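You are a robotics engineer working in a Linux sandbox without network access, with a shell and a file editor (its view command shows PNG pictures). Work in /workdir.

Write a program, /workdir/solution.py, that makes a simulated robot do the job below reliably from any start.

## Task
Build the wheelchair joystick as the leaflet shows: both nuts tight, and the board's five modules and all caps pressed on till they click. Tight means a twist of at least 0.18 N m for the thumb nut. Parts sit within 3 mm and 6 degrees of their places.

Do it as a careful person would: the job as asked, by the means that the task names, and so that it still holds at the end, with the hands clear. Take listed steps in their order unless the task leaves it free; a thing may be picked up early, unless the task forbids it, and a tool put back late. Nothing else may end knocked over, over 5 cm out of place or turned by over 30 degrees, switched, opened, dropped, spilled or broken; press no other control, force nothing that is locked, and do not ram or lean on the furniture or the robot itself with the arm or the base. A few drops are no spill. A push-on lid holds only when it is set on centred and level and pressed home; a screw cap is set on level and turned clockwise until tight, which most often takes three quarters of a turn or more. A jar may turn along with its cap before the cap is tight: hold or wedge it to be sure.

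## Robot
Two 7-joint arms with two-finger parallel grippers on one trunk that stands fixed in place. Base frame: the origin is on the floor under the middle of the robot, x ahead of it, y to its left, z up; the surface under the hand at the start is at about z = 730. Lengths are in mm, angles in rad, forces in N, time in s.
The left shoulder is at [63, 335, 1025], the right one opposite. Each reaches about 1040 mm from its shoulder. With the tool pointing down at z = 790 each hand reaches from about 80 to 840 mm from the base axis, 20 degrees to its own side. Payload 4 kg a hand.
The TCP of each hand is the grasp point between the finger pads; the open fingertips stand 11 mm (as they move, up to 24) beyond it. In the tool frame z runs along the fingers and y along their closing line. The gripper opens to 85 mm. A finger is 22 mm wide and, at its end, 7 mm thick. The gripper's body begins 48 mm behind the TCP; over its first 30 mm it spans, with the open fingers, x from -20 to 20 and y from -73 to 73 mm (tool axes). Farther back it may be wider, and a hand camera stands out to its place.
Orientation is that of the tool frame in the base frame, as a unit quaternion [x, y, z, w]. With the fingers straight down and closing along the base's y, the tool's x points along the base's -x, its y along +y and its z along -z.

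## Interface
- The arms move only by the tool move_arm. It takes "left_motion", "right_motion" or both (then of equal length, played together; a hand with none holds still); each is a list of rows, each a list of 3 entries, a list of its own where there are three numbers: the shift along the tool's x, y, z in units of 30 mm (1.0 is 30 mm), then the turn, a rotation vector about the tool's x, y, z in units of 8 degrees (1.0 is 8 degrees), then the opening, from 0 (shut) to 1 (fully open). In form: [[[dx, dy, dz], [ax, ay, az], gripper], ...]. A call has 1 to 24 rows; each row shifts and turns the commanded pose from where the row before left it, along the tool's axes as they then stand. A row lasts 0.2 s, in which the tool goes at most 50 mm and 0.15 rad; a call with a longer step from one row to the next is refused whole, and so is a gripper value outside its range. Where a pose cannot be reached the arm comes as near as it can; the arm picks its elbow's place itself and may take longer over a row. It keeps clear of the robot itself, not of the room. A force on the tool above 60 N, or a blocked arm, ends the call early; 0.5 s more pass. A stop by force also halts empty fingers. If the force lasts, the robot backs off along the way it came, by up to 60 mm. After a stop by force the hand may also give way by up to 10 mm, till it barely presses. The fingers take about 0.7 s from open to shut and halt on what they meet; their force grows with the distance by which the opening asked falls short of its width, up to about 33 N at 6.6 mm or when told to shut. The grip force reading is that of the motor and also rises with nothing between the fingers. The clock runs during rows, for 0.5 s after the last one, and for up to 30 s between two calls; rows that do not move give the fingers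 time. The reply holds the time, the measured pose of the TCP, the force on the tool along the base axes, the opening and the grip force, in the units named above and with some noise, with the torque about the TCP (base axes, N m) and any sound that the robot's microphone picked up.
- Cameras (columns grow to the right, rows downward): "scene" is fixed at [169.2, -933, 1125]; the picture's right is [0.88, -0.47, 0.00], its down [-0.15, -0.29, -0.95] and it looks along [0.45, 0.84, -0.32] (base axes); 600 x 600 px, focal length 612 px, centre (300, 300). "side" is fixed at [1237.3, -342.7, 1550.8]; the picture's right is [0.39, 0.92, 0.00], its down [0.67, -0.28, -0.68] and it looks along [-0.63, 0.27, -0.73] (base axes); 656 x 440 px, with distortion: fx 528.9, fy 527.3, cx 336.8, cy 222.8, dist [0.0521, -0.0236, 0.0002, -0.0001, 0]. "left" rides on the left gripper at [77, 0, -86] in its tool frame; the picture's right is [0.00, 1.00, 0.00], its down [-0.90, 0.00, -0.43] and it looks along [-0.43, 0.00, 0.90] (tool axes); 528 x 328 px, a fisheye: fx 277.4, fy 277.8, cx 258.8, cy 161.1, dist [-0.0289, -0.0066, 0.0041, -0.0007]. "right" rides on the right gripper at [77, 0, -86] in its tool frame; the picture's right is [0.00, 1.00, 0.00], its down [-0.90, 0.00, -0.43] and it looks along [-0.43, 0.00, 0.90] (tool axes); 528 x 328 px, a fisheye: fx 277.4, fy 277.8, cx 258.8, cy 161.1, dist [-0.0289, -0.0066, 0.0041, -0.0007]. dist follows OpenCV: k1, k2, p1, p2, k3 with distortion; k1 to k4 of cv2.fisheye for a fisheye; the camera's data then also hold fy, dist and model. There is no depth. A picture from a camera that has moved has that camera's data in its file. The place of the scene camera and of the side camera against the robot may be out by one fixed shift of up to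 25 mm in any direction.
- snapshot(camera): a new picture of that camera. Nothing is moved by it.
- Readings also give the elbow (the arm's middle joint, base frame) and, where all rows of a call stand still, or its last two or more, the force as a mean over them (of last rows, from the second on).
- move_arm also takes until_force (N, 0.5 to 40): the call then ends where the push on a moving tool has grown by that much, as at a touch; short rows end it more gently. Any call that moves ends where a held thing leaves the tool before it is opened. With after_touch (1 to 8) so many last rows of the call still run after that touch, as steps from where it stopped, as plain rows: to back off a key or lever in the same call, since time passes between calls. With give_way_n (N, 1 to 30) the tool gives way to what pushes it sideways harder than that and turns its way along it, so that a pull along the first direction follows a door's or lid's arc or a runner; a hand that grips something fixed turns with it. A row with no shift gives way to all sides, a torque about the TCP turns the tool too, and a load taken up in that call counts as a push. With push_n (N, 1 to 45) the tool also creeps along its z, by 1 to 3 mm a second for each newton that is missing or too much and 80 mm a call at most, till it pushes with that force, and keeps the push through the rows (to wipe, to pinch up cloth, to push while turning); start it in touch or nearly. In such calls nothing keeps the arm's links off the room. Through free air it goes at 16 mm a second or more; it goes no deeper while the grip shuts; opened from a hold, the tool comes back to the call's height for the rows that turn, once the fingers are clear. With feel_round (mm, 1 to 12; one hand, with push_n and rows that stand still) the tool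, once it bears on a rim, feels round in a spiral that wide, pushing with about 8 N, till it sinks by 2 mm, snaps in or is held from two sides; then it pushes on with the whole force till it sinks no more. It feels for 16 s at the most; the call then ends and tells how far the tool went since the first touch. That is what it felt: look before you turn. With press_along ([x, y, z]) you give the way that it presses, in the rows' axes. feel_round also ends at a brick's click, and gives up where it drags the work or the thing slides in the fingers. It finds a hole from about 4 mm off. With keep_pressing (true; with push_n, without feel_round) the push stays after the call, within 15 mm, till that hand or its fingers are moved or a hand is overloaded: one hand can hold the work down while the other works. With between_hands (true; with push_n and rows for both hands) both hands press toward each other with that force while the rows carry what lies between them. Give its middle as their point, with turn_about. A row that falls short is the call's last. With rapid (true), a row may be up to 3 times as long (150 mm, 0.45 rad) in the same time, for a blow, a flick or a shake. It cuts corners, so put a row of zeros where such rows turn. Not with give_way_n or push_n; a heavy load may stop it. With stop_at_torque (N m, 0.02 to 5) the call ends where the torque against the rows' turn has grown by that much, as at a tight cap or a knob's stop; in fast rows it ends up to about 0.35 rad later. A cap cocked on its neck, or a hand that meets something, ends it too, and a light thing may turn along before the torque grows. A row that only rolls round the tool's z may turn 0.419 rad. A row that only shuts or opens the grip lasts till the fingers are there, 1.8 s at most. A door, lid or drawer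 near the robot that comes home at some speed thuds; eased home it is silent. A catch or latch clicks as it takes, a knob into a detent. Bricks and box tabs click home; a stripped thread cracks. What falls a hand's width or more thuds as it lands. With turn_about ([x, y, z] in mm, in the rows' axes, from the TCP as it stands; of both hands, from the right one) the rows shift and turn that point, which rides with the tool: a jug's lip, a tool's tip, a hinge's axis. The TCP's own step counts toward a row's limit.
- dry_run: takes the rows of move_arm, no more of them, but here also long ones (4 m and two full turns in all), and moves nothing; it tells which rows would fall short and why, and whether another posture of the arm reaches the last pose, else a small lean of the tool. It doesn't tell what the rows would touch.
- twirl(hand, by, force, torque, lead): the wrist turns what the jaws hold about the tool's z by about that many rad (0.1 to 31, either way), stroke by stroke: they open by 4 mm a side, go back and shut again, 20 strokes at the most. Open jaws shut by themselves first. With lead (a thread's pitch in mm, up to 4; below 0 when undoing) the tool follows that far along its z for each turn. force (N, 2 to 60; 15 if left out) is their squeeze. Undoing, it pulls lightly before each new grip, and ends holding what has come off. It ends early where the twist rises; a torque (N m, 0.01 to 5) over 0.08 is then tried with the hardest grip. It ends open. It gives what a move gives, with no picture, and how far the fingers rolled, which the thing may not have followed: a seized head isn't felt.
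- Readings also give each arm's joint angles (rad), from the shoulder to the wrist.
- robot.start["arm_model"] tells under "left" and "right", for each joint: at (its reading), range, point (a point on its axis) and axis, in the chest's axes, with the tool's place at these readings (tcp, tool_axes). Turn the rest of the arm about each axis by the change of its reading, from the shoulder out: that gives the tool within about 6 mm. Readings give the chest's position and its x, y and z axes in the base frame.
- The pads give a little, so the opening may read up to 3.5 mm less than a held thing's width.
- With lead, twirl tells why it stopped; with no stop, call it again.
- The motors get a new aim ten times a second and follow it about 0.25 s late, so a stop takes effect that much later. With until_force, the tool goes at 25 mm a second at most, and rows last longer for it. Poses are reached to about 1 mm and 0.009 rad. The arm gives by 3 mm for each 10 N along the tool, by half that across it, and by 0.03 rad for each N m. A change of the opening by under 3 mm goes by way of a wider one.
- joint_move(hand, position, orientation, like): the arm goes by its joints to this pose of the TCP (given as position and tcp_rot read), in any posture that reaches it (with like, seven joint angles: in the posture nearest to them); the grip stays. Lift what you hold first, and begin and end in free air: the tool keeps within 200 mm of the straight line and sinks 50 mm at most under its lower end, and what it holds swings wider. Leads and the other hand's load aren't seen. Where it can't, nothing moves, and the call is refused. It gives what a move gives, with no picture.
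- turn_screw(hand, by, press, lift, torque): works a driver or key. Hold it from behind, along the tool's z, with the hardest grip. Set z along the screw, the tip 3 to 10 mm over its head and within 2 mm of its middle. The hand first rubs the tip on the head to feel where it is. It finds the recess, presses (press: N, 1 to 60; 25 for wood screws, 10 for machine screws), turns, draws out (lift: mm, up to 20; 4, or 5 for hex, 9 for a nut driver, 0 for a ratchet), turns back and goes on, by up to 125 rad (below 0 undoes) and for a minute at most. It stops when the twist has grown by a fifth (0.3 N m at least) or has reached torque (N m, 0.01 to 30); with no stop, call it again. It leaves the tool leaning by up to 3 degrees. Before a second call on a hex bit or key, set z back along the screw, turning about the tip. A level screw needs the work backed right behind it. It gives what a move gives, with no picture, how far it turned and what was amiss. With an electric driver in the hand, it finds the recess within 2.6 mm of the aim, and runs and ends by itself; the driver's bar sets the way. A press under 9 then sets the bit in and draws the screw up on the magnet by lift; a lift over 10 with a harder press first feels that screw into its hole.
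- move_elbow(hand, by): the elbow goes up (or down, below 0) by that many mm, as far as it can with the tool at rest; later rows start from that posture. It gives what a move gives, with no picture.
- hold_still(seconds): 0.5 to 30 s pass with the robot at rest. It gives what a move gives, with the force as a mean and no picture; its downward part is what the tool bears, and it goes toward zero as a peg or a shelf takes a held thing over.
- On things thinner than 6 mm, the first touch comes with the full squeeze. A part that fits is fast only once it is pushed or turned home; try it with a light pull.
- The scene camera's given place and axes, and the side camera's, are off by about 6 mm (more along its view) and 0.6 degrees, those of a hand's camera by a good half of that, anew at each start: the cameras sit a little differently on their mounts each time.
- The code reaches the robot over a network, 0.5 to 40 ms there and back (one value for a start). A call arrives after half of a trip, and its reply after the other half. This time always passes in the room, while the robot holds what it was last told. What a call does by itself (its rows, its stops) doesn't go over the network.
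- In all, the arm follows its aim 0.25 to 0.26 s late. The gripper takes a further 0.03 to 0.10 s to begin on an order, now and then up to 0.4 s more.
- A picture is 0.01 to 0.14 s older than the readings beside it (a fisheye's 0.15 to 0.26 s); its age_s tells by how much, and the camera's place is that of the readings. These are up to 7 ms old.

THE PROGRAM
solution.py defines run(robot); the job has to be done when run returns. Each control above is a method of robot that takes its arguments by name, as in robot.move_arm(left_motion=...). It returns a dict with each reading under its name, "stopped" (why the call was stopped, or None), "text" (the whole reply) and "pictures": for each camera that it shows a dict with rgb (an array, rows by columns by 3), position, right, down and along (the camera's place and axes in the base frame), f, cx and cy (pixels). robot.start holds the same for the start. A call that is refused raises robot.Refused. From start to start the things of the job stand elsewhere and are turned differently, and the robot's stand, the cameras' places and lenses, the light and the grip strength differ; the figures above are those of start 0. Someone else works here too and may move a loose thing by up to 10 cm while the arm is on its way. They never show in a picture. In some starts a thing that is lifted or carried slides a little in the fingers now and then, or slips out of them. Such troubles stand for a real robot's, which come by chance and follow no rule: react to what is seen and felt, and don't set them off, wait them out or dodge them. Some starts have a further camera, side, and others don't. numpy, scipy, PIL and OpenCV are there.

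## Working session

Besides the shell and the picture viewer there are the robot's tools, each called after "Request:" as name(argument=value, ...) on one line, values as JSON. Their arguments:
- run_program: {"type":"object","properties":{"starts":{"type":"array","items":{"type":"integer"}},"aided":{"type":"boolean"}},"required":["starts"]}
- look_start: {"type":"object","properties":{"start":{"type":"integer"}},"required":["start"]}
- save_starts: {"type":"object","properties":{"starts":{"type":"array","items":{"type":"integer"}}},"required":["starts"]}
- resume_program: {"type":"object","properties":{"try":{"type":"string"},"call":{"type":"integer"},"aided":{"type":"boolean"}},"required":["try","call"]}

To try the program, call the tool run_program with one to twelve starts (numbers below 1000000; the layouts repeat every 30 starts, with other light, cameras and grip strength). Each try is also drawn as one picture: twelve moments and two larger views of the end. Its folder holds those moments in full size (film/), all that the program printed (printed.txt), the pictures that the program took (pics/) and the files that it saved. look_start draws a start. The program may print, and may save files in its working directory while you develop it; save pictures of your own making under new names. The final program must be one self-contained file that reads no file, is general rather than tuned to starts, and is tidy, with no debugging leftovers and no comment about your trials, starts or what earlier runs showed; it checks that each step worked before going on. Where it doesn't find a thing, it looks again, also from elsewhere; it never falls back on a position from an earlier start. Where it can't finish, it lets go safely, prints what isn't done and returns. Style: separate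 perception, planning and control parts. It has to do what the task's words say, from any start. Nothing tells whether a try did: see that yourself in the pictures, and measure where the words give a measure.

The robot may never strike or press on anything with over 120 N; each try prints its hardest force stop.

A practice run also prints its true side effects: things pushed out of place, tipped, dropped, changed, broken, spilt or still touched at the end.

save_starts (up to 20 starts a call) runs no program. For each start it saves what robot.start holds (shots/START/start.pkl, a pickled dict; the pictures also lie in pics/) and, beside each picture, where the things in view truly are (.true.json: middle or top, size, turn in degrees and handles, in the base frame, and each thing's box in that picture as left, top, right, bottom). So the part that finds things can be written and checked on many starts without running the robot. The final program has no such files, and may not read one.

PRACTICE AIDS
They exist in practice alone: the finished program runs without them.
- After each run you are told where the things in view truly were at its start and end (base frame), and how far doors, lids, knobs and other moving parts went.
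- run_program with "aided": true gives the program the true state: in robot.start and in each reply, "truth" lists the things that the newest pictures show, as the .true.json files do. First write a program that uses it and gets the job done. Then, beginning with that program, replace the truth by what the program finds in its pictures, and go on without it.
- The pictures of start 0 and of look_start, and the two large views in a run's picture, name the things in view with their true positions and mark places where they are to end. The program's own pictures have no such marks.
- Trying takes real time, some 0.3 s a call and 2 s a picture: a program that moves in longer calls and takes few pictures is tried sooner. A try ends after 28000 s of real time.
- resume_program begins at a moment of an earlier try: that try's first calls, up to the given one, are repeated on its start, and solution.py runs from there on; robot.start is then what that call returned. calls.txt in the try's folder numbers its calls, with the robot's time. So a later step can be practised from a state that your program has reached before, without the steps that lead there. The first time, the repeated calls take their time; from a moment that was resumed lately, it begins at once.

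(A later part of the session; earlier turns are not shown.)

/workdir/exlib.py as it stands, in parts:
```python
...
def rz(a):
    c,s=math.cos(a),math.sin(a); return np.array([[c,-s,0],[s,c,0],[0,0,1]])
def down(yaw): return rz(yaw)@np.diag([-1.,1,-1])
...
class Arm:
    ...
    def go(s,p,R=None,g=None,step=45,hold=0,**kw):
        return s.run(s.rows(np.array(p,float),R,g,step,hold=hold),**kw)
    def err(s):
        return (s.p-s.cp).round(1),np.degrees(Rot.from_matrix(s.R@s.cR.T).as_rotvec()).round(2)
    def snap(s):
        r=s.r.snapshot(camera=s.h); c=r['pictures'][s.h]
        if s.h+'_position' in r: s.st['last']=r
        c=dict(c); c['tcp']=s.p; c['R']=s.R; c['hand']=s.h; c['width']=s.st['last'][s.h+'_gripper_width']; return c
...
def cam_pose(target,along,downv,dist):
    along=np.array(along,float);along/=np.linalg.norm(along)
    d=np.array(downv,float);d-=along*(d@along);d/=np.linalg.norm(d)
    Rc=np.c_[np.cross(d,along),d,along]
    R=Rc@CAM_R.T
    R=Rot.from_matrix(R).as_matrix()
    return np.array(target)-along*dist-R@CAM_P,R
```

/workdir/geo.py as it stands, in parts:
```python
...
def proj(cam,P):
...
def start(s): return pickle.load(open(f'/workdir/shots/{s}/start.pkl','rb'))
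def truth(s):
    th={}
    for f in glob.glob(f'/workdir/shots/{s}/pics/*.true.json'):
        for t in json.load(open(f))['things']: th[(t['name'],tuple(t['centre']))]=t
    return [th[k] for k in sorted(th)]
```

Request:
run_program(starts=[9])

```text
start 9: the program ran to its end; ended at 52 s after 47 calls; force stops 0; side effects: none; picture: runs/005_start9/film.png
truly, at the start (base frame, mm): joystick base middle [450.0, 65.0, 760.0], turned 124.0 degrees; stick unit middle [312.0, 72.0, 777.0], turned 59.0 degrees; centring cone middle [607.0, 34.0, 736.0], turned -77.0 degrees; stick gaiter middle [543.0, -102.0, 745.0], turned 92.0 degrees; gaiter ring middle [464.0, -405.0, 735.0], turned -86.0 degrees; goalpost handle middle [620.0, -174.0, 748.0], turned 34.0 degrees; circuit board middle [392.0, 374.0, 748.0], turned -68.0 degrees; joystick cover middle [743.0, 373.0, 752.0], turned -176.0 degrees; handle cap middle [409.0, -116.0, 739.0], turned 90.0 degrees; plug-in fuse middle [466.0, 520.0, 739.0], turned 56.0 degrees; radio module middle [363.0, 206.0, 740.0], turned 112.0 degrees; buzzer middle [305.0, 306.0, 738.0], turned 21.0 degrees; relay middle [385.0, 247.0, 739.0], turned -138.0 degrees; display middle [437.0, 242.0, 744.0], turned -39.0 degrees; thumb nut middle [680.0, 99.0, 737.0], turned -58.0 degrees; thumb nut middle [629.0, 105.0, 737.0], turned 161.0 degrees
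truly, at the end (base frame, mm): joystick base middle [450.0, 65.0, 760.0], turned 124.0 degrees; stick unit middle [312.0, 72.0, 777.0], turned 59.0 degrees; centring cone middle [607.0, 34.0, 736.0], turned -77.0 degrees; stick gaiter middle [543.0, -102.0, 745.0], turned 92.0 degrees; gaiter ring middle [464.0, -405.0, 735.0], turned -86.0 degrees; goalpost handle middle [620.0, -174.0, 748.0], turned 34.0 degrees; circuit board middle [392.0, 374.0, 748.0], turned -68.0 degrees; joystick cover middle [743.0, 373.0, 752.0], turned -176.0 degrees; handle cap middle [409.0, -116.0, 739.0], turned 90.0 degrees; plug-in fuse middle [466.0, 520.0, 739.0], turned 56.0 degrees; radio module middle [363.0, 206.0, 740.0], turned 112.0 degrees; buzzer middle [305.0, 306.0, 738.0], turned 21.0 degrees; relay middle [385.0, 247.0, 739.0], turned -138.0 degrees; display middle [437.0, 242.0, 744.0], turned -39.0 degrees; thumb nut middle [680.0, 99.0, 737.0], turned -58.0 degrees; thumb nut middle [629.0, 105.0, 737.0], turned 161.0 degrees
(array([ 0.5, -0.1,  2.3]), array([ 0.08, -0.24, -0.16])) [ 0.387  0.501  0.154  1.693 -0.091  0.953 -1.773]
[0.3, 0, 0] [ 0.3 -0.4  1. ] [ 0.08 -0.24 -0.16]
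[0.3, 0, 0] [ 0.  -0.4  1.1] [ 0.08 -0.24 -0.16]
[0.3, 0, 0] [-0.3 -0.4  1.1] [ 0.08 -0.24 -0.16]
[0.3, 0, 0] [0.4 0.6 1.6] [ 0.08 -0.24 -0.16]
[0.3, 0, 0] [-0.1 -0.6  1.5] [ 0.08 -0.24 -0.16]
[0.3, 0, 0] [-0.4 -0.5  1.5] [ 0.08 -0.24 -0.16]
[-0.3, 0, 0] [-0.1 -0.6  1.5] [ 0.08 -0.24 -0.16]
[-0.3, 0, 0] [ 0.2 -0.5  1.5] [ 0.08 -0.24 -0.16]
[-0.3, 0, 0] [ 0.5 -0.6  1.5] [ 0.08 -0.24 -0.16]
[-0.3, 0, 0] [ 0.8 -0.5  1.5] [ 0.08 -0.24 -0.16]
[-0.3, 0, 0] [ 0.  -0.3  1.3] [ 0.08 -0.24 -0.16]
[-0.3, 0, 0] [0.7 0.8 1.4] [ 0.08 -0.24 -0.16]
[0, 0.3, 0] [0.6 0.5 2.2] [ 0.08 -0.24 -0.16]
[0, 0.3, 0] [0.7 0.2 1.2] [ 0.08 -0.24 -0.16]
[0, 0.3, 0] [ 0.7 -0.1  1.3] [ 0.08 -0.24 -0.16]
[0, 0.3, 0] [ 0.7 -0.4  1.3] [ 0.08 -0.24 -0.16]
[0, -0.3, 0] [ 0.7 -0.1  1.3] [ 0.08 -0.24 -0.16]
[0, -0.3, 0] [0.7 0.2 1.3] [ 0.08 -0.24 -0.16]
[0, -0.3, 0] [ 0.5 -0.8  1.5] [ 0.08 -0.24 -0.16]
[0, -0.3, 0] [ 0.5 -0.4  1.5] [ 0.08 -0.24 -0.16]
[0, 0, -10] [ 0.3 -0.1  1.6] [ 0.08 -0.24 -0.16]
[0, 0, 10] [ 0.7 -0.3  1.9] [ 0.08 -0.24 -0.16]
[0, 0, -10] [ 0.6 -0.3  1.5] [ 0.08 -0.24 -0.16]
[0, 0, 10] [ 0.3 -0.2  0.8] [ 0.08 -0.24 -0.16]
[0, 0, -10] [-0.5  0.1  2.2] [ 0.08 -0.24 -0.16]
[0, 0, 10] [ 0.7 -0.4  1.7] [ 0.08 -0.24 -0.16]
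[0, 0, -3] [ 0.7 -0.2  1.5] [ 0.08 -0.24 -0.16]
[0, 0, -3] [ 0.8 -0.2  1.5] [ 0.08 -0.24 -0.16]
[0, 0, -3] [ 0.8 -0.1  1.4] [ 0.08 -0.24 -0.16]
[0, 0, -3] [ 0.8 -0.5  1.4] [ 0.08 -0.24 -0.16]
[40, 0, 0] [-0.6  0.1  0.9] [ 0.08 -0.08  0.  ]
[-40, 0, 0] [-0.3 -0.8  1.8] [ 0.08 -0.24  0.  ]
[40, 0, 0] [-0.4  0.2  2.2] [ 0.08 -0.08 -0.16]
[-40, 0, 0] [0.1 0.7 2.6] [ 0.08 -0.24 -0.16]
[40, 0, 0] [1.1 0.5 2.2] [ 0.08 -0.08  0.  ]
[-40, 0, 0] [2.4 0.5 2.4] [ 0.08 -0.24 -0.16]
[0, 0, -5] [1.3 0.6 1.6] [ 0.08 -0.24 -0.16]
[0, 0, -5] [0.9 0.2 2.1] [ 0.08 -0.24 -0.16]
[0, 0, -5] [0.6 0.7 1.6] [ 0.08 -0.24  0.  ]
[0, 0, 0.05] [0.5 0.6 1.7] [ 0.08 -0.24 -0.16]
[0, 0, 0.05] [0.5 0.6 1.6] [ 0.08 -0.24 -0.16]
[0, 0, 0.05] [0.5 0.6 1.6] [ 0.08 -0.24 -0.16]
[0, 0, 0] [0.5 0.6 1.6] [ 0.08 -0.24 -0.16]
[0, 0, 0] [0.5 0.6 1.6] [ 0.08 -0.24 -0.16]
[0, 0, 0] [0.5 0.6 1.6] [ 0.08 -0.24 -0.16]
```

```bash
cd /workdir; cat exlib.py > solution.py; cat >> solution.py <<'EOF'
def run(robot):
    st={'last':robot.start}
    L=Arm(robot,'left',st);Rr=Arm(robot,'right',st)
    T=[dict(t) for t in robot.start['truth']]
    T+=[dict(name='caps',centre=c,size=[16,16,14],yaw=0) for c in []]
    pics=[]
    Rr.go([400,-450,1000],down(np.pi/2))
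    def look(A,name,c,yaw,inc,dist):
        # inc: angle of view from the vertical
        d=np.array([math.cos(yaw),math.sin(yaw),0]); al=d*math.sin(inc)-np.array([0,0,1])*math.cos(inc)
        p,R=cam_pose(c,al,d*math.cos(inc)+np.array([0,0,1])*math.sin(inc),dist)
        A.go([*A.cp[:2],870]); A.go([*p[:2],870],R); A.go(p,R,hold=1)
        im=A.snap(); im['name']=name; pics.append(im); print(name,p.round(),A.err())
    def part(A,t):
        c=np.array(t['centre'],float); n=t['name']; y=np.radians(t['yaw'])
        az=A.az(c,down(0))
        ys=sorted([y+k*np.pi/2 for k in range(4)],key=lambda a:(a-az)%(2*np.pi))
        ys=[a for a in ys if 0.45<(a-az)%(2*np.pi)<2*np.pi-0.45]
        if t['size'][0]>100:
            for off in ([-75,0,75] if t['size'][0]>200 else [-25,25]):
                cc=c+rz(y)@[off,0,0]; cc[2]=745 if 'cover' not in n else 765
                for a in ys[:3]: look(A,n,cc,a,np.radians(25.4),190 if 'base' in n else 155)
        elif 'unit' in n:
            for a in ys[:3]: look(A,n,c,a,np.radians(40),190)
        else:
            for a,inc in zip(ys[:3],(25.4,48,48)): look(A,n,c,a,np.radians(inc),135 if inc<30 else 150)
    for t in T:
        if t['centre'][1]>0: part(L,t)
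    L.go([*L.cp[:2],950]); L.go([400,450,1000],down(np.pi))
    for t in T:
        if t['centre'][1]<=0: part(Rr,t)
    c=robot.start['pictures']['right']
    for uv in [(322,115),(268,118),(274,52)]:
        K=np.array([[c['f'],0,c['cx']],[0,c['fy'],c['cy']],[0,0,1]])
        n=cv2.fisheye.undistortPoints(np.array([[uv]],float),K,c['dist'])[0,0]
        d=n[0]*c['right']+n[1]*c['down']+c['along']; p=c['position']+d*(737-c['position'][2])/d[2]
        part(Rr,dict(name='cap',centre=p,size=[16,16,14],yaw=0))
        break
    pickle.dump(pics,open('pics.pkl','wb'))
EOF
python3 -c "
import cv2
a=cv2.imread('shots/9/pics/000_right.png')
import numpy as np
b=a.astype(int); m=(b[...,0]-b[...,2]>50); print(np.argwhere(m).mean(0)[::-1])"
```

```text
[331.68461538  79.91538462]
```

```bash
cd /workdir; sed -i 's/\[(322,115),(268,118),(274,52)\]/[(331.7,79.9)]/' solution.py
```

```text
(no output)
```

Request:
run_program(starts=[9], aided=true)

```text
start 9: the program ran to its end; ended at 431 s after 278 calls; force stops 0; side effects: none; picture: runs/006_start9/film.png
truly, at the start (base frame, mm): joystick base middle [450.0, 65.0, 760.0], turned 124.0 degrees; stick unit middle [312.0, 72.0, 777.0], turned 59.0 degrees; centring cone middle [607.0, 34.0, 736.0], turned -77.0 degrees; stick gaiter middle [543.0, -102.0, 745.0], turned 92.0 degrees; gaiter ring middle [464.0, -405.0, 735.0], turned -86.0 degrees; goalpost handle middle [620.0, -174.0, 748.0], turned 34.0 degrees; circuit board middle [392.0, 374.0, 748.0], turned -68.0 degrees; joystick cover middle [743.0, 373.0, 752.0], turned -176.0 degrees; handle cap middle [409.0, -116.0, 739.0], turned 90.0 degrees; plug-in fuse middle [466.0, 520.0, 739.0], turned 56.0 degrees; radio module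 middle [363.0, 206.0, 740.0], turned 112.0 degrees; buzzer middle [305.0, 306.0, 738.0], turned 21.0 degrees; relay middle [385.0, 247.0, 739.0], turned -138.0 degrees; display middle [437.0, 242.0, 744.0], turned -39.0 degrees; thumb nut middle [680.0, 99.0, 737.0], turned -58.0 degrees; thumb nut middle [629.0, 105.0, 737.0], turned 161.0 degrees
truly, at the end (base frame, mm): joystick base middle [449.0, 65.0, 760.0], turned 124.0 degrees; stick unit middle [312.0, 72.0, 777.0], turned 59.0 degrees; centring cone middle [607.0, 34.0, 736.0], turned -77.0 degrees; stick gaiter middle [543.0, -102.0, 745.0], turned 92.0 degrees; gaiter ring middle [464.0, -405.0, 735.0], turned -86.0 degrees; goalpost handle middle [620.0, -174.0, 748.0], turned 34.0 degrees; circuit board middle [392.0, 374.0, 748.0], turned -68.0 degrees; joystick cover middle [743.0, 373.0, 752.0], turned -176.0 degrees; handle cap middle [409.0, -116.0, 739.0], turned 90.0 degrees; plug-in fuse middle [466.0, 520.0, 739.0], turned 56.0 degrees; radio module middle [363.0, 206.0, 740.0], turned 112.0 degrees; buzzer middle [305.0, 306.0, 738.0], turned 21.0 degrees; relay middle [385.0, 247.0, 739.0], turned -138.0 degrees; display middle [437.0, 242.0, 744.0], turned -39.0 degrees; thumb nut middle [671.0, 3.0, 737.0], turned -58.0 degrees; thumb nut middle [629.0, 105.0, 737.0], turned 161.0 degrees
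ay([ 0.15, -0.89,  5.23]))
buzzer [312. 309. 789.] (array([-28.6, -48.5,  -9. ]), array([ 0.28, -1.14,  5.27]))
relay [399. 260. 775.] (array([-22.6, -40.7,  -8.9]), array([ 0.12, -0.67,  5.54]))
relay [390. 242. 790.] (array([-21. , -40.7,  -8. ]), array([ 0.28, -1.14,  5.65]))
relay [390. 252. 790.] (array([-21.4, -39.1,  -8.7]), array([ 0.12, -1.01,  5.46]))
display [449. 257. 780.] (array([-22.2, -35.8,  -7.1]), array([ 0.32, -0.97,  5.62]))
display [443. 237. 795.] (array([-21.5, -35.6,  -7.3]), array([ 0.05, -0.73,  5.51]))
display [442. 248. 795.] (array([-21.7, -35.8,  -6.3]), array([ 0.17, -0.92,  5.55]))
thumb nut [696. 109. 773.] (array([-11.8, -11.3,  -2.6]), array([ 0.24, -0.86,  5.56]))
thumb nut [684.  93. 788.] (array([-16.5, -22.3,  -1. ]), array([-12.68,   2.84, -27.48]))
thumb nut [686. 103. 788.] (array([-17.3, -32.8,  -2.7]), array([ -12.77,  -10.05, -108.87]))
thumb nut [635. 123. 773.] (array([ 64.6, -18.3, -12.8]), array([ -12.61,   -8.16, -102.26]))
thumb nut [636. 103. 788.] (array([ 45.3,  12.7, -13.5]), array([ -12.44,   -7.93, -102.55]))
thumb nut [631. 112. 788.] (array([ 58.3,  -3.9, -11.5]), array([ -11.18,  -20.73, -134.54]))
stick gaiter [542. -83. 781.] (array([ 1.5, -2.2,  1.4]), array([-0.02, -0.  , -0.06]))
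stick gaiter [ 550. -102.  796.] (array([ 2.3, -0.4, -0.4]), array([0.07, 0.11, 0.09]))
stick gaiter [543. -95. 796.] (array([ 0.7, -0.6, -1.5]), array([-0.12, -0.03, -0.09]))
gaiter ring [ 463. -386.  771.] (array([ 2.1, -2.6, -0.1]), array([-0.02, -0.  , -0.03]))
gaiter ring [ 471. -404.  786.] (array([ 0.1, -1.3, -0.4]), array([-0.08,  0.22, -0.25]))
gaiter ring [ 463. -398.  786.] (array([-0.1,  0.3,  0.8]), array([-0.14, -0.15, -0.17]))
goalpost handle [ 609. -158.  784.] (array([-0.3, -1.1,  0.6]), array([-0.02, -0.01, -0.05]))
goalpost handle [ 626. -170.  799.] (array([ 1.3, -3.3,  1.3]), array([ 0.22,  0.11, -0.14]))
goalpost handle [ 616. -168.  799.] (array([ 2.1, -1.3,  1. ]), array([-0.1 ,  0.18, -0.26]))
handle cap [409. -97. 775.] (array([ 4.6, -0.7,  1. ]), array([-0.26, -0.24, -0.  ]))
handle cap [ 416. -116.  790.] (array([ 1.4, -1.6,  0.5]), array([-0.13, -0.14, -0.09]))
handle cap [ 409. -109.  790.] (array([ 1.1, -1.3,  0.6]), array([ 0.03,  0.06, -0.1 ]))
cap [ 466. -120.  773.] (array([ 0.4, -2.4,  1.6]), array([ 0.22, -0.08,  0.32]))
cap [ 473. -139.  788.] (array([ 0.6, -1.7, -1. ]), array([ 0.13, -0.02,  0.09]))
cap [ 466. -131.  788.] (array([ 1.5, -2.4,  0.5]), array([0.27, 0.02, 0.08]))
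```

```bash
cd /workdir; head -32 runs/006_start9/printed.txt | cut -c1-150; python3 -c "
from geo import *
pics=pickle.load(open('runs/006_start9/pics.pkl','rb'))
T={t['name']:t for t in truth(9)}
print(len(pics))
out=[]
for i,p in enumerate(pics):
    n=p['name']
    if n in('joystick base','joystick cover','circuit board'): continue
    c=np.array(T[n]['centre']) if n in T else np.array([466,-139,737])
    if n=='thumb nut': c=np.array([629,105,737])
    uv=proj(p,c); r=70 if n in('stick unit','goalpost handle','gaiter ring','stick gaiter') else 40
    im=cv2.getRectSubPix(p['rgb'][...,::-1].copy(),(2*r,2*r),tuple(map(float,uv)))
    im=cv2.resize(im,(280,280),interpolation=cv2.INTER_CUBIC); cv2.putText(im,str(i),(3,15),0,0.5,(0,0,255)); out.append(im)
while len(out)%6: out.append(out[0]*0)
cv2.imwrite('tmp/a.png',np.vstack([np.hstack(out[i:i+6]) for i in range(0,len(out),6)]))
"
```

```text
joystick base [488.   0. 831.] (array([-0.1,  0.7, -0.8]), array([ 0.1 ,  0.05, -0.06]))
joystick base [494.  -1. 831.] (array([-0.3,  1.2,  0.9]), array([0.09, 0.19, 0.05]))
joystick base [496.   5. 831.] (array([2.1, 1. , 0.5]), array([-0.1 , -0.05, -0.03]))
joystick base [446.  63. 831.] (array([-0.9,  2.5,  2.2]), array([0.1 , 0.05, 0.08]))
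joystick base [452.  61. 831.] (array([ 0.3, -1. ,  0.3]), array([-0.12,  0.04, -0.21]))
joystick base [454.  67. 831.] (array([1.6, 1.4, 1.7]), array([-0.1 , -0.05, -0.17]))
joystick base [404. 125. 831.] (array([0.9, 0.9, 0.8]), array([-0.01,  0.02, -0.17]))
joystick base [411. 123. 831.] (array([ 1.3,  0.9, -1.7]), array([ 0.13, -0.22, -0.46]))
joystick base [412. 130. 831.] (array([-0.2,  0.2,  0.3]), array([ 0.08, -0.24, -0.17]))
stick unit [299.  50. 859.] (array([-0.1,  1.3,  0.5]), array([-0.12, -0.07, -0.46]))
stick unit [334.  59. 859.] (array([-0. ,  1.3,  0.7]), array([-0.09, -0.15, -0.35]))
stick unit [325.  94. 859.] (array([0.2, 1.3, 0. ]), array([-0.01, -0.13, -0.33]))
centring cone [626.  38. 772.] (array([0.5, 1. , 1.8]), array([0.34, 0.06, 0.21]))
centring cone [609.  27. 787.] (array([-0.3,  3. , -2.3]), array([0.03, 0.03, 0.09]))
centring cone [614.  36. 787.] (array([ 0.4,  0.9, -1. ]), array([ 0.24,  0.05, -0.05]))
circuit board [379. 407. 799.] (array([ 0.1,  0.6, -0.2]), array([-0.18, -0.04, -0.14]))
circuit board [373. 393. 799.] (array([ 1.1,  3.8, -0.4]), array([-0.08, -0.15,  0.01]))
circuit board [387. 387. 799.] (array([ 1. ,  1.4, -1.5]), array([ 0.05, -0.15,  0.02]))
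circuit board [397. 361. 799.] (array([1.4, 1.7, 3.3]), array([ 0.17, -0.14,  0.02]))
circuit board [392. 347. 799.] (array([-1.3, -0.4,  1.7]), array([-0.1 , -0.04, -0.21]))
circuit board [405. 341. 799.] (array([1.2, 1.2, 0.2]), array([ 0.11, -0.06,  0.02]))
joystick cover [817. 389. 819.] (array([-37.5,  -4.7,  -0.7]), array([-0.09, -0.41, 16.62]))
joystick cover [807. 377. 819.] (array([-32.6,  -5.9,  -1. ]), array([ 0.25, -0.59, 16.85]))
joystick cover [819. 368. 819.] (array([-35.5,  -0.8,  -2.1]), array([-0.03, -0.89,  5.49]))
joystick cover [742. 384. 819.] (array([-35.4,  -9.6,  -1.8]), array([ 0.1 , -1.05,  5.17]))
joystick cover [732. 372. 819.] (array([-34.5,  -9.5,  -3.2]), array([ 0.03, -0.94,  5.06]))
joystick cover [744. 362. 819.] (array([-34.2,  -8.8,  -0.8]), array([ 0.06, -0.97,  5.33]))
joystick cover [667. 378. 819.] (array([-35.7, -14.2,  -3.4]), array([ 0.1 , -1.05,  5.41]))
joystick cover [658. 367. 819.] (array([-34.5, -16.3,  -4.2]), array([ 0.04, -1.17,  5.18]))
joystick cover [669. 357. 819.] (array([-34.3, -14.7,  -3.7]), array([ 0.22, -0.96,  5.24]))
plug-in fuse [477. 536. 775.] (array([-48.6, -34.3,  -6.8]), array([-0.04, -1.17,  5.02]))
plug-in fuse [472. 516. 790.] (array([-48.4, -35.2,  -6.8]), array([-0.08, -1.2 ,  5.25]))
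66
```

View /workdir/tmp/a.png

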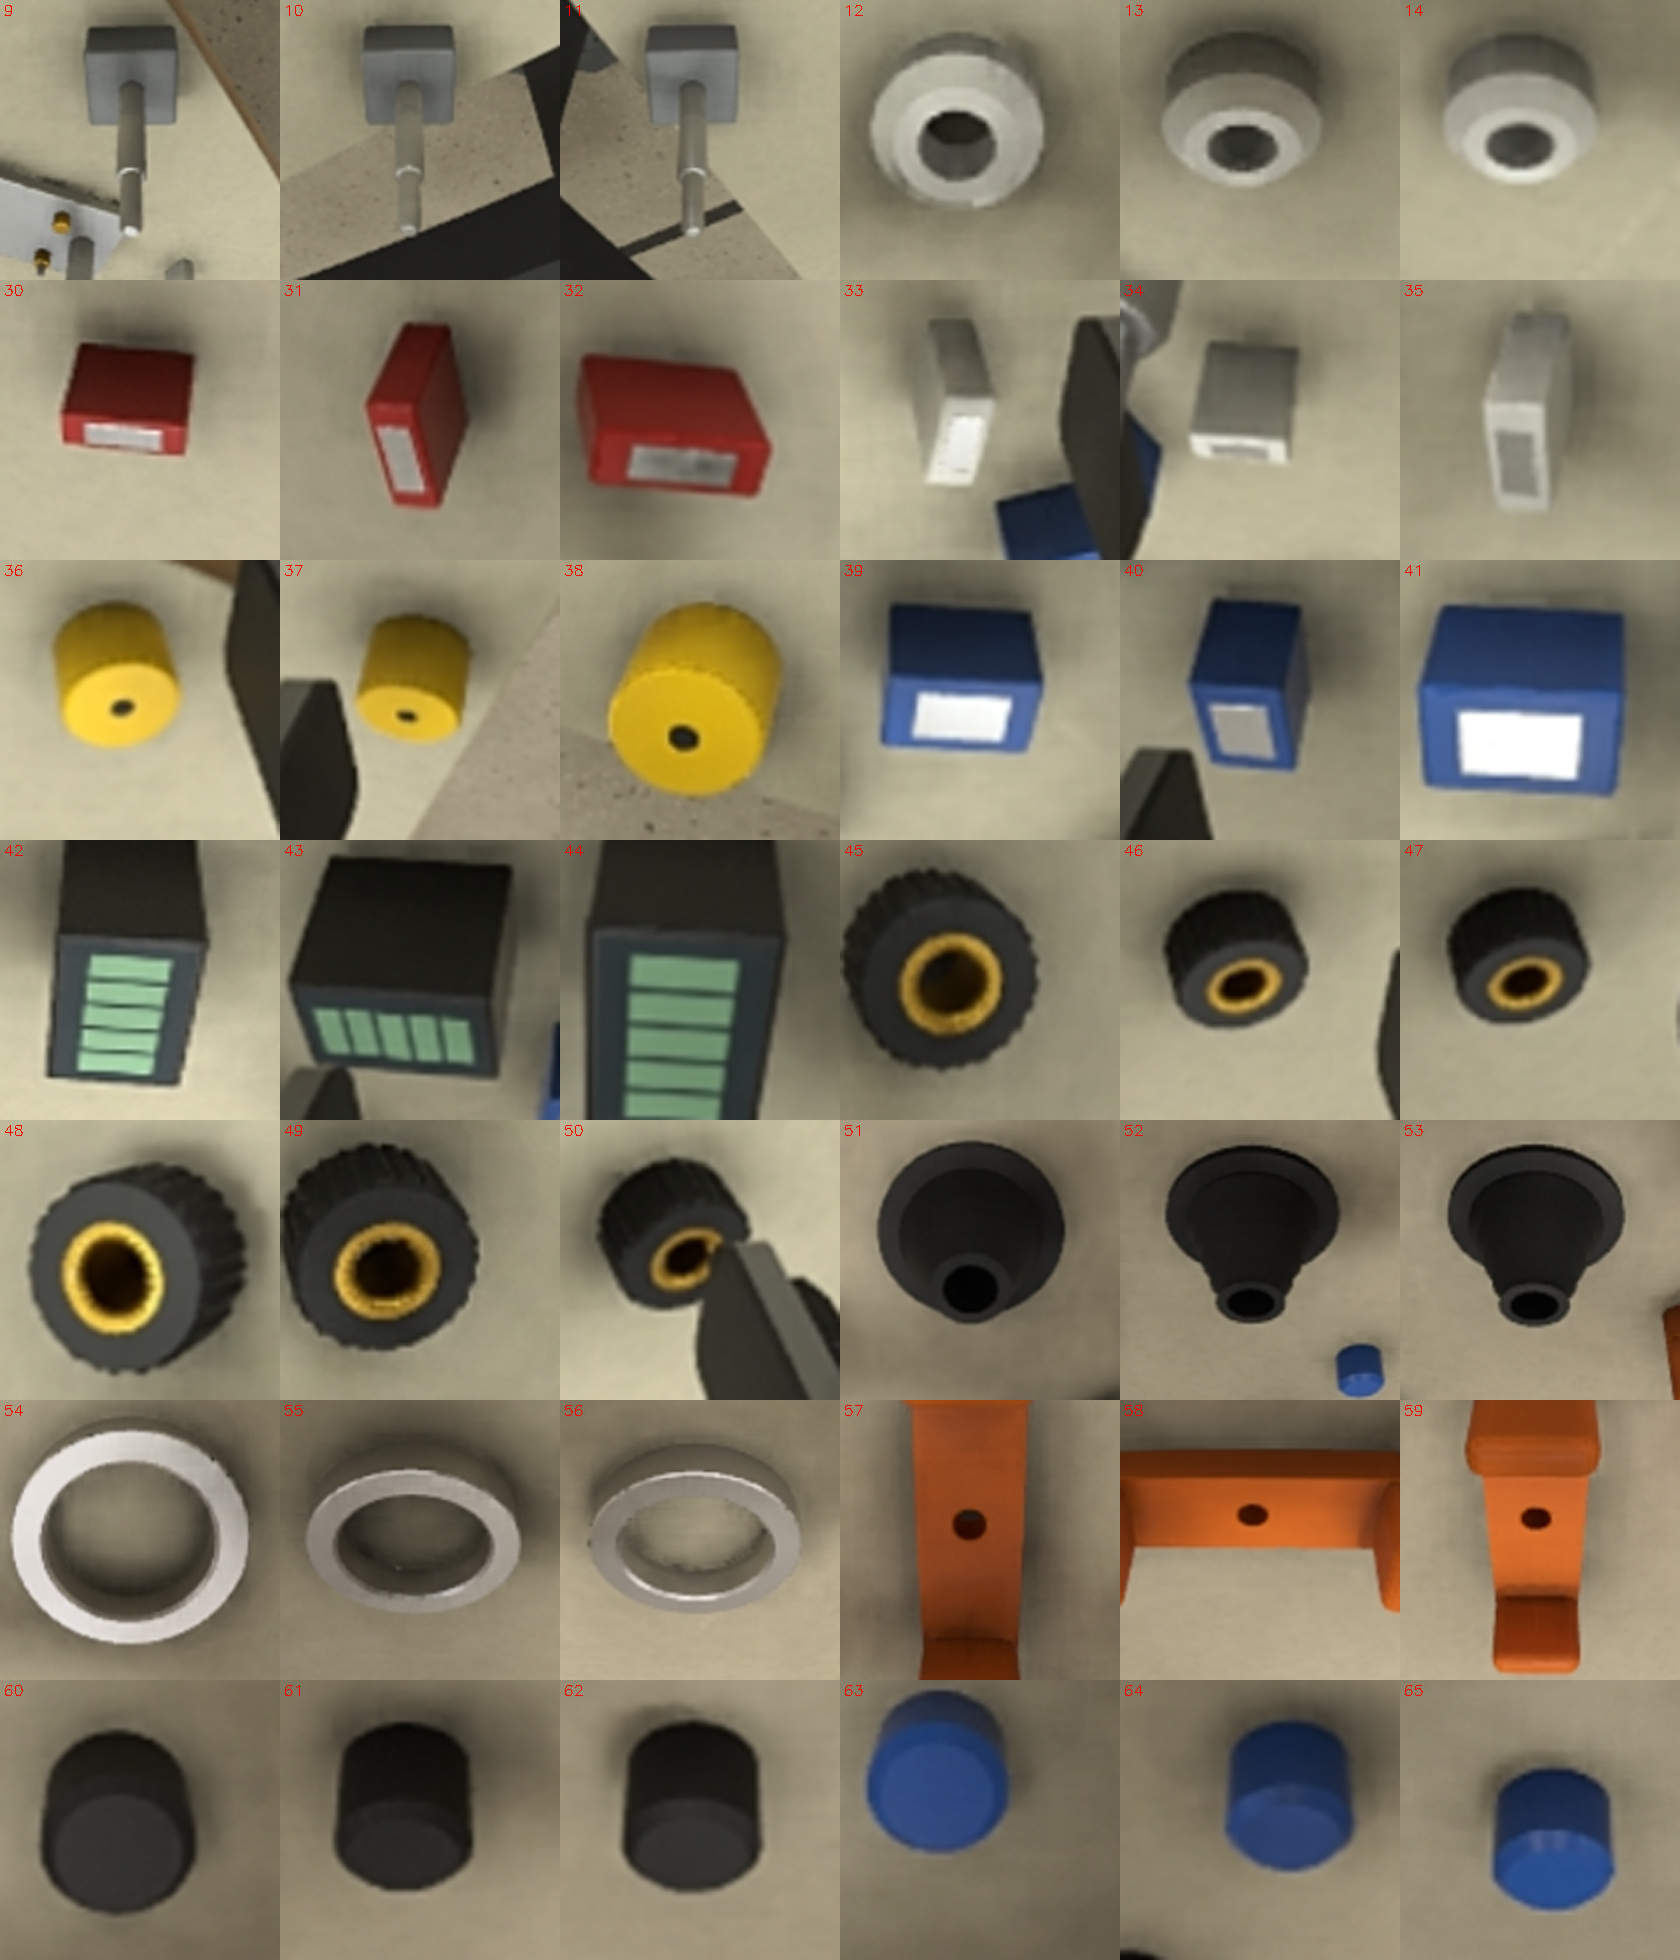

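```bash
cd /workdir; python3 -c "
from geo import *
pics=pickle.load(open('runs/006_start9/pics.pkl','rb'))
def f(i):
    im=cv2.resize(pics[i]['rgb'][::-1,::-1,::-1][40:,50:-50],None,fx=1.55,fy=1.55,interpolation=cv2.INTER_CUBIC); cv2.putText(im,str(i),(3,15),0,0.5,(0,0,255)); return im
L=[0,1,2,6,7,8,15,16,18,22,25,28]
cv2.imwrite('tmp/a.png',np.vstack([np.hstack([f(i) for i in L[k:k+3]]) for k in range(0,12,3)]))
"
```

```text
(no output)
```

View /workdir/tmp/a.png

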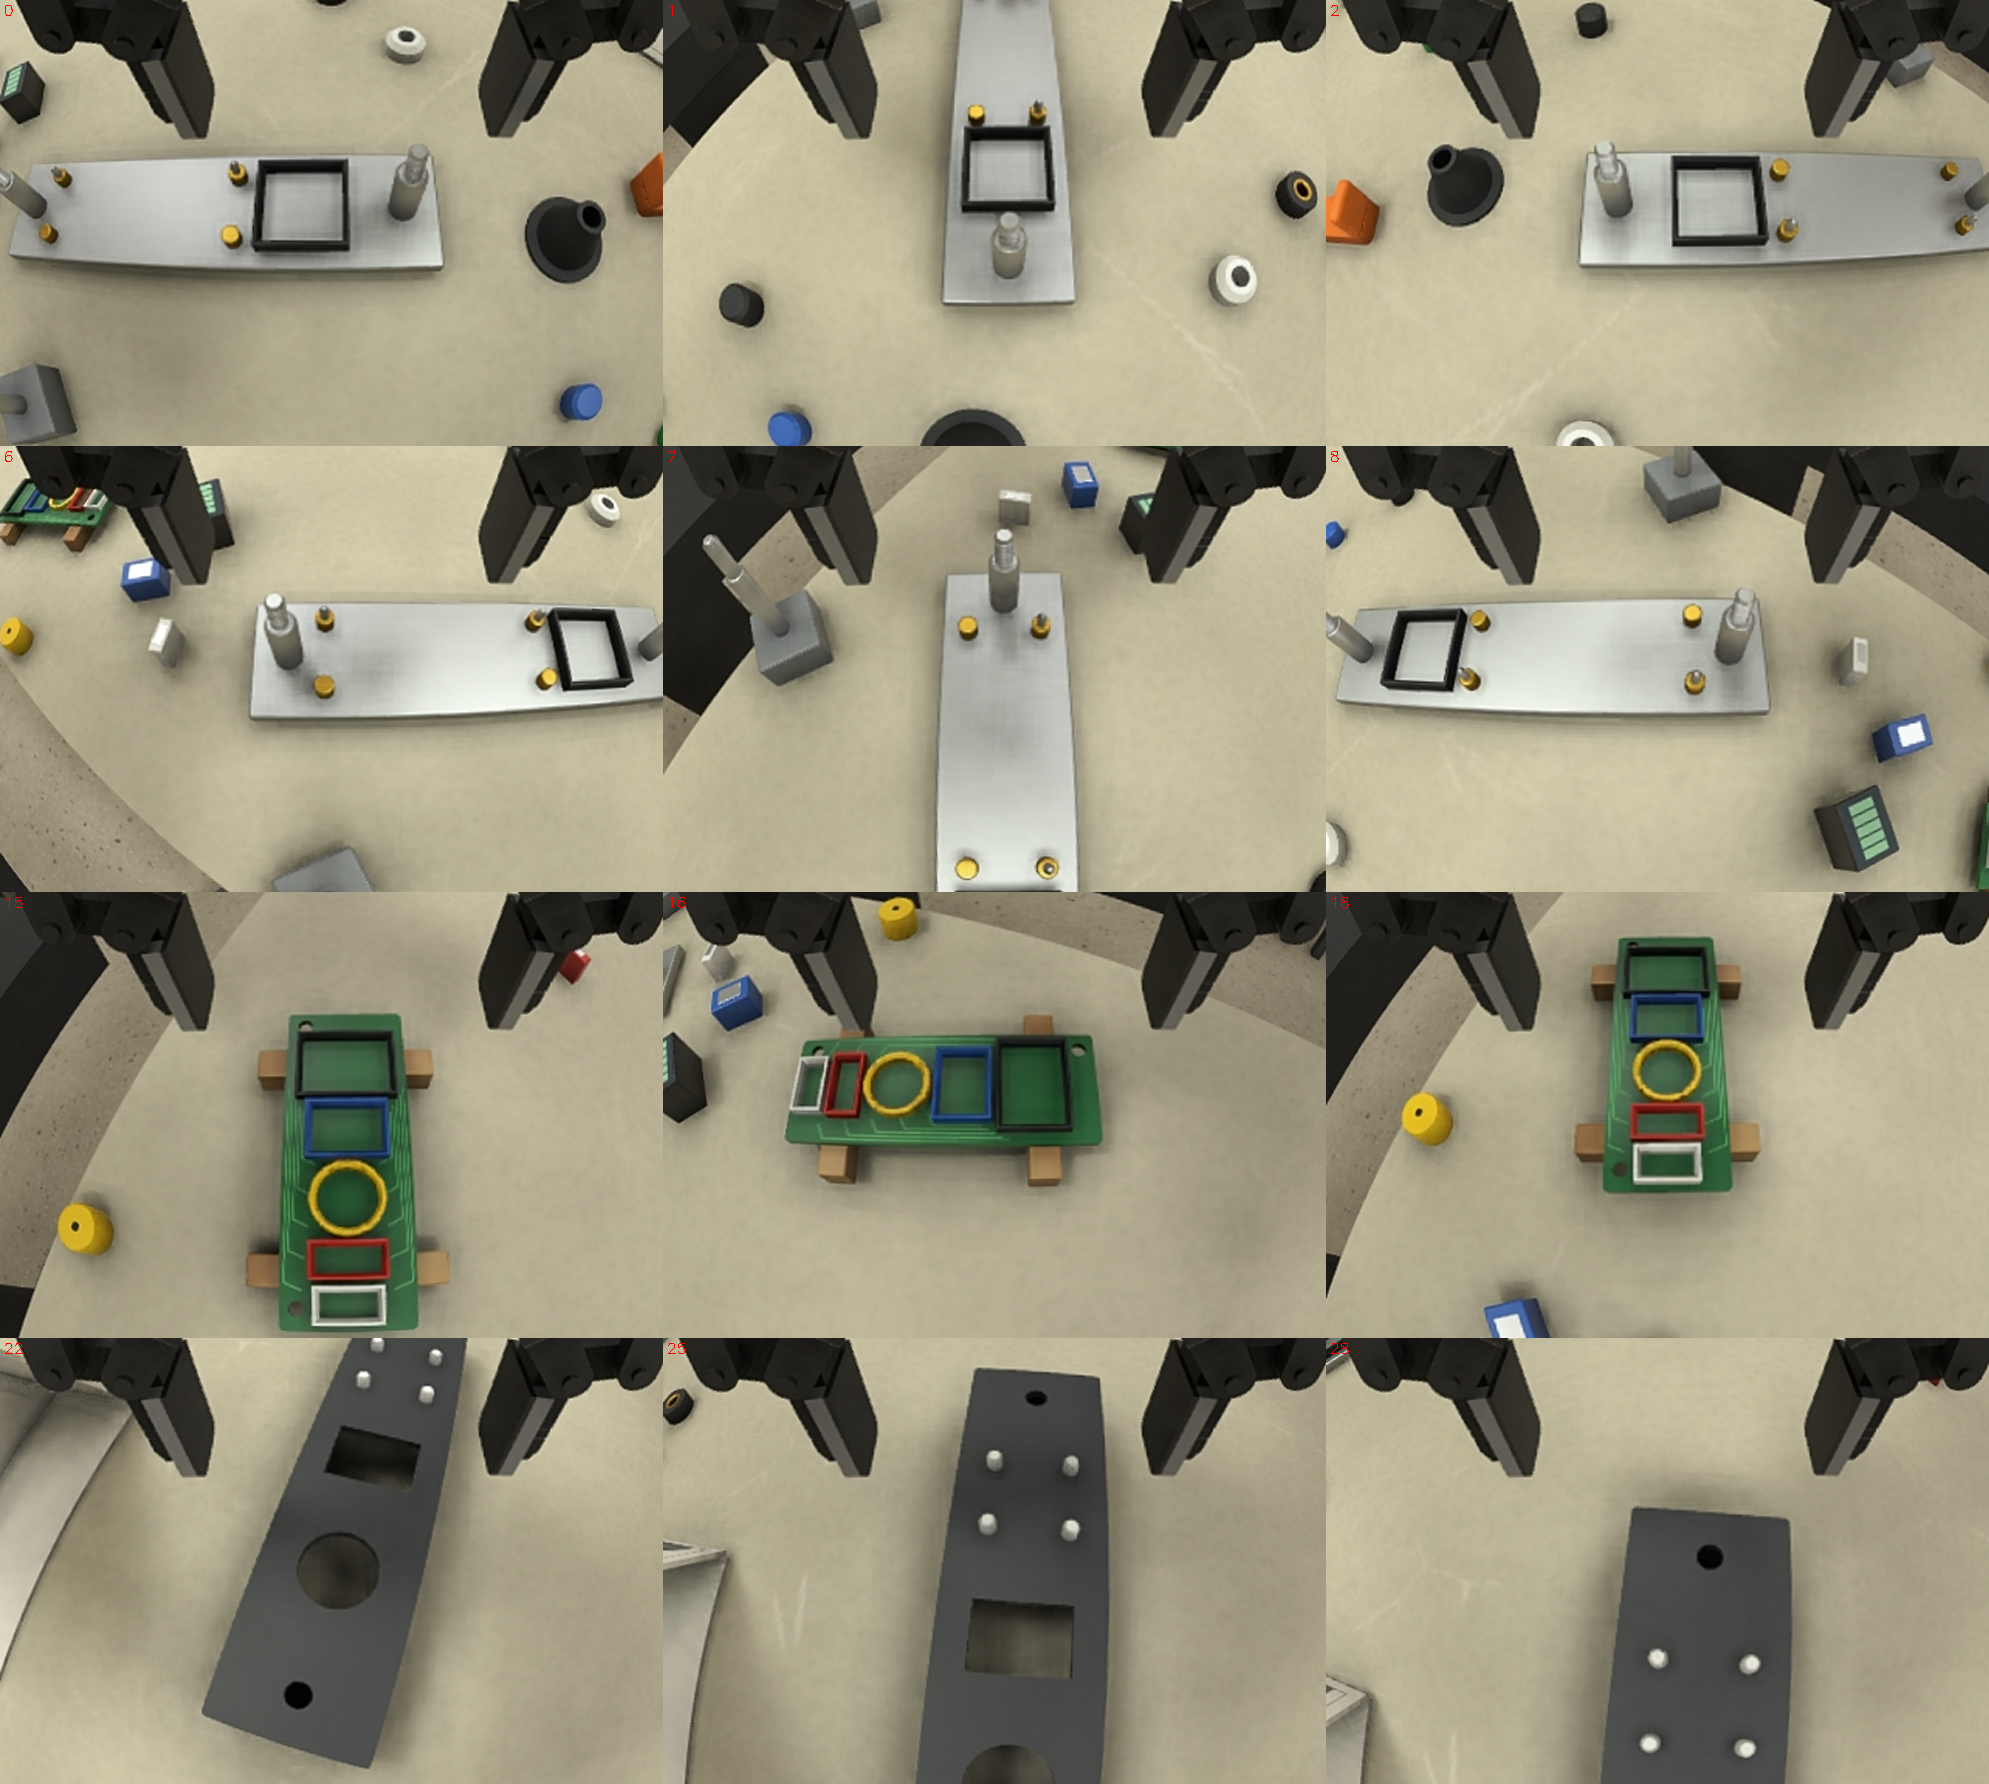

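```bash
cd /workdir
python3 -c "
from geo import *
pics=pickle.load(open('runs/006_start9/pics.pkl','rb'))
def ortho(i,c,yaw,z,X,Y,s):
    xs=np.arange(-X*s,X*s)/s; ys=-np.arange(-Y*s,Y*s)/s
    x,y=np.meshgrid(xs,ys); a=np.radians(yaw)
    P=np.stack([c[0]+x*np.cos(a)-y*np.sin(a),c[1]+x*np.sin(a)+y*np.cos(a),x*0+z],-1)
    uv=proj(pics[i],P).astype(np.float32)
    im=cv2.remap(pics[i]['rgb'][...,::-1].copy(),uv[...,0],uv[...,1],cv2.INTER_CUBIC)
    for g in range(-X//10*10,X,10):
        cv2.line(im,(int((g+X)*s),0),(int((g+X)*s),12),(0,0,255)); cv2.putText(im,str(g),(int((g+X)*s)+2,22),0,0.35,(0,0,255))
    return im
a=ortho(3,(450,65),124,736,130,38,7)
b=ortho(16,(392,374),-68,750,65,28,14)
c=ortho(24,(743,373),-176,769,130,38,7)
d=ortho(21,(743,373),-176,769,130,38,7)
cv2.imwrite('tmp/a.png',np.vstack([a,b,c]))
"
```

```text
(no output)
```

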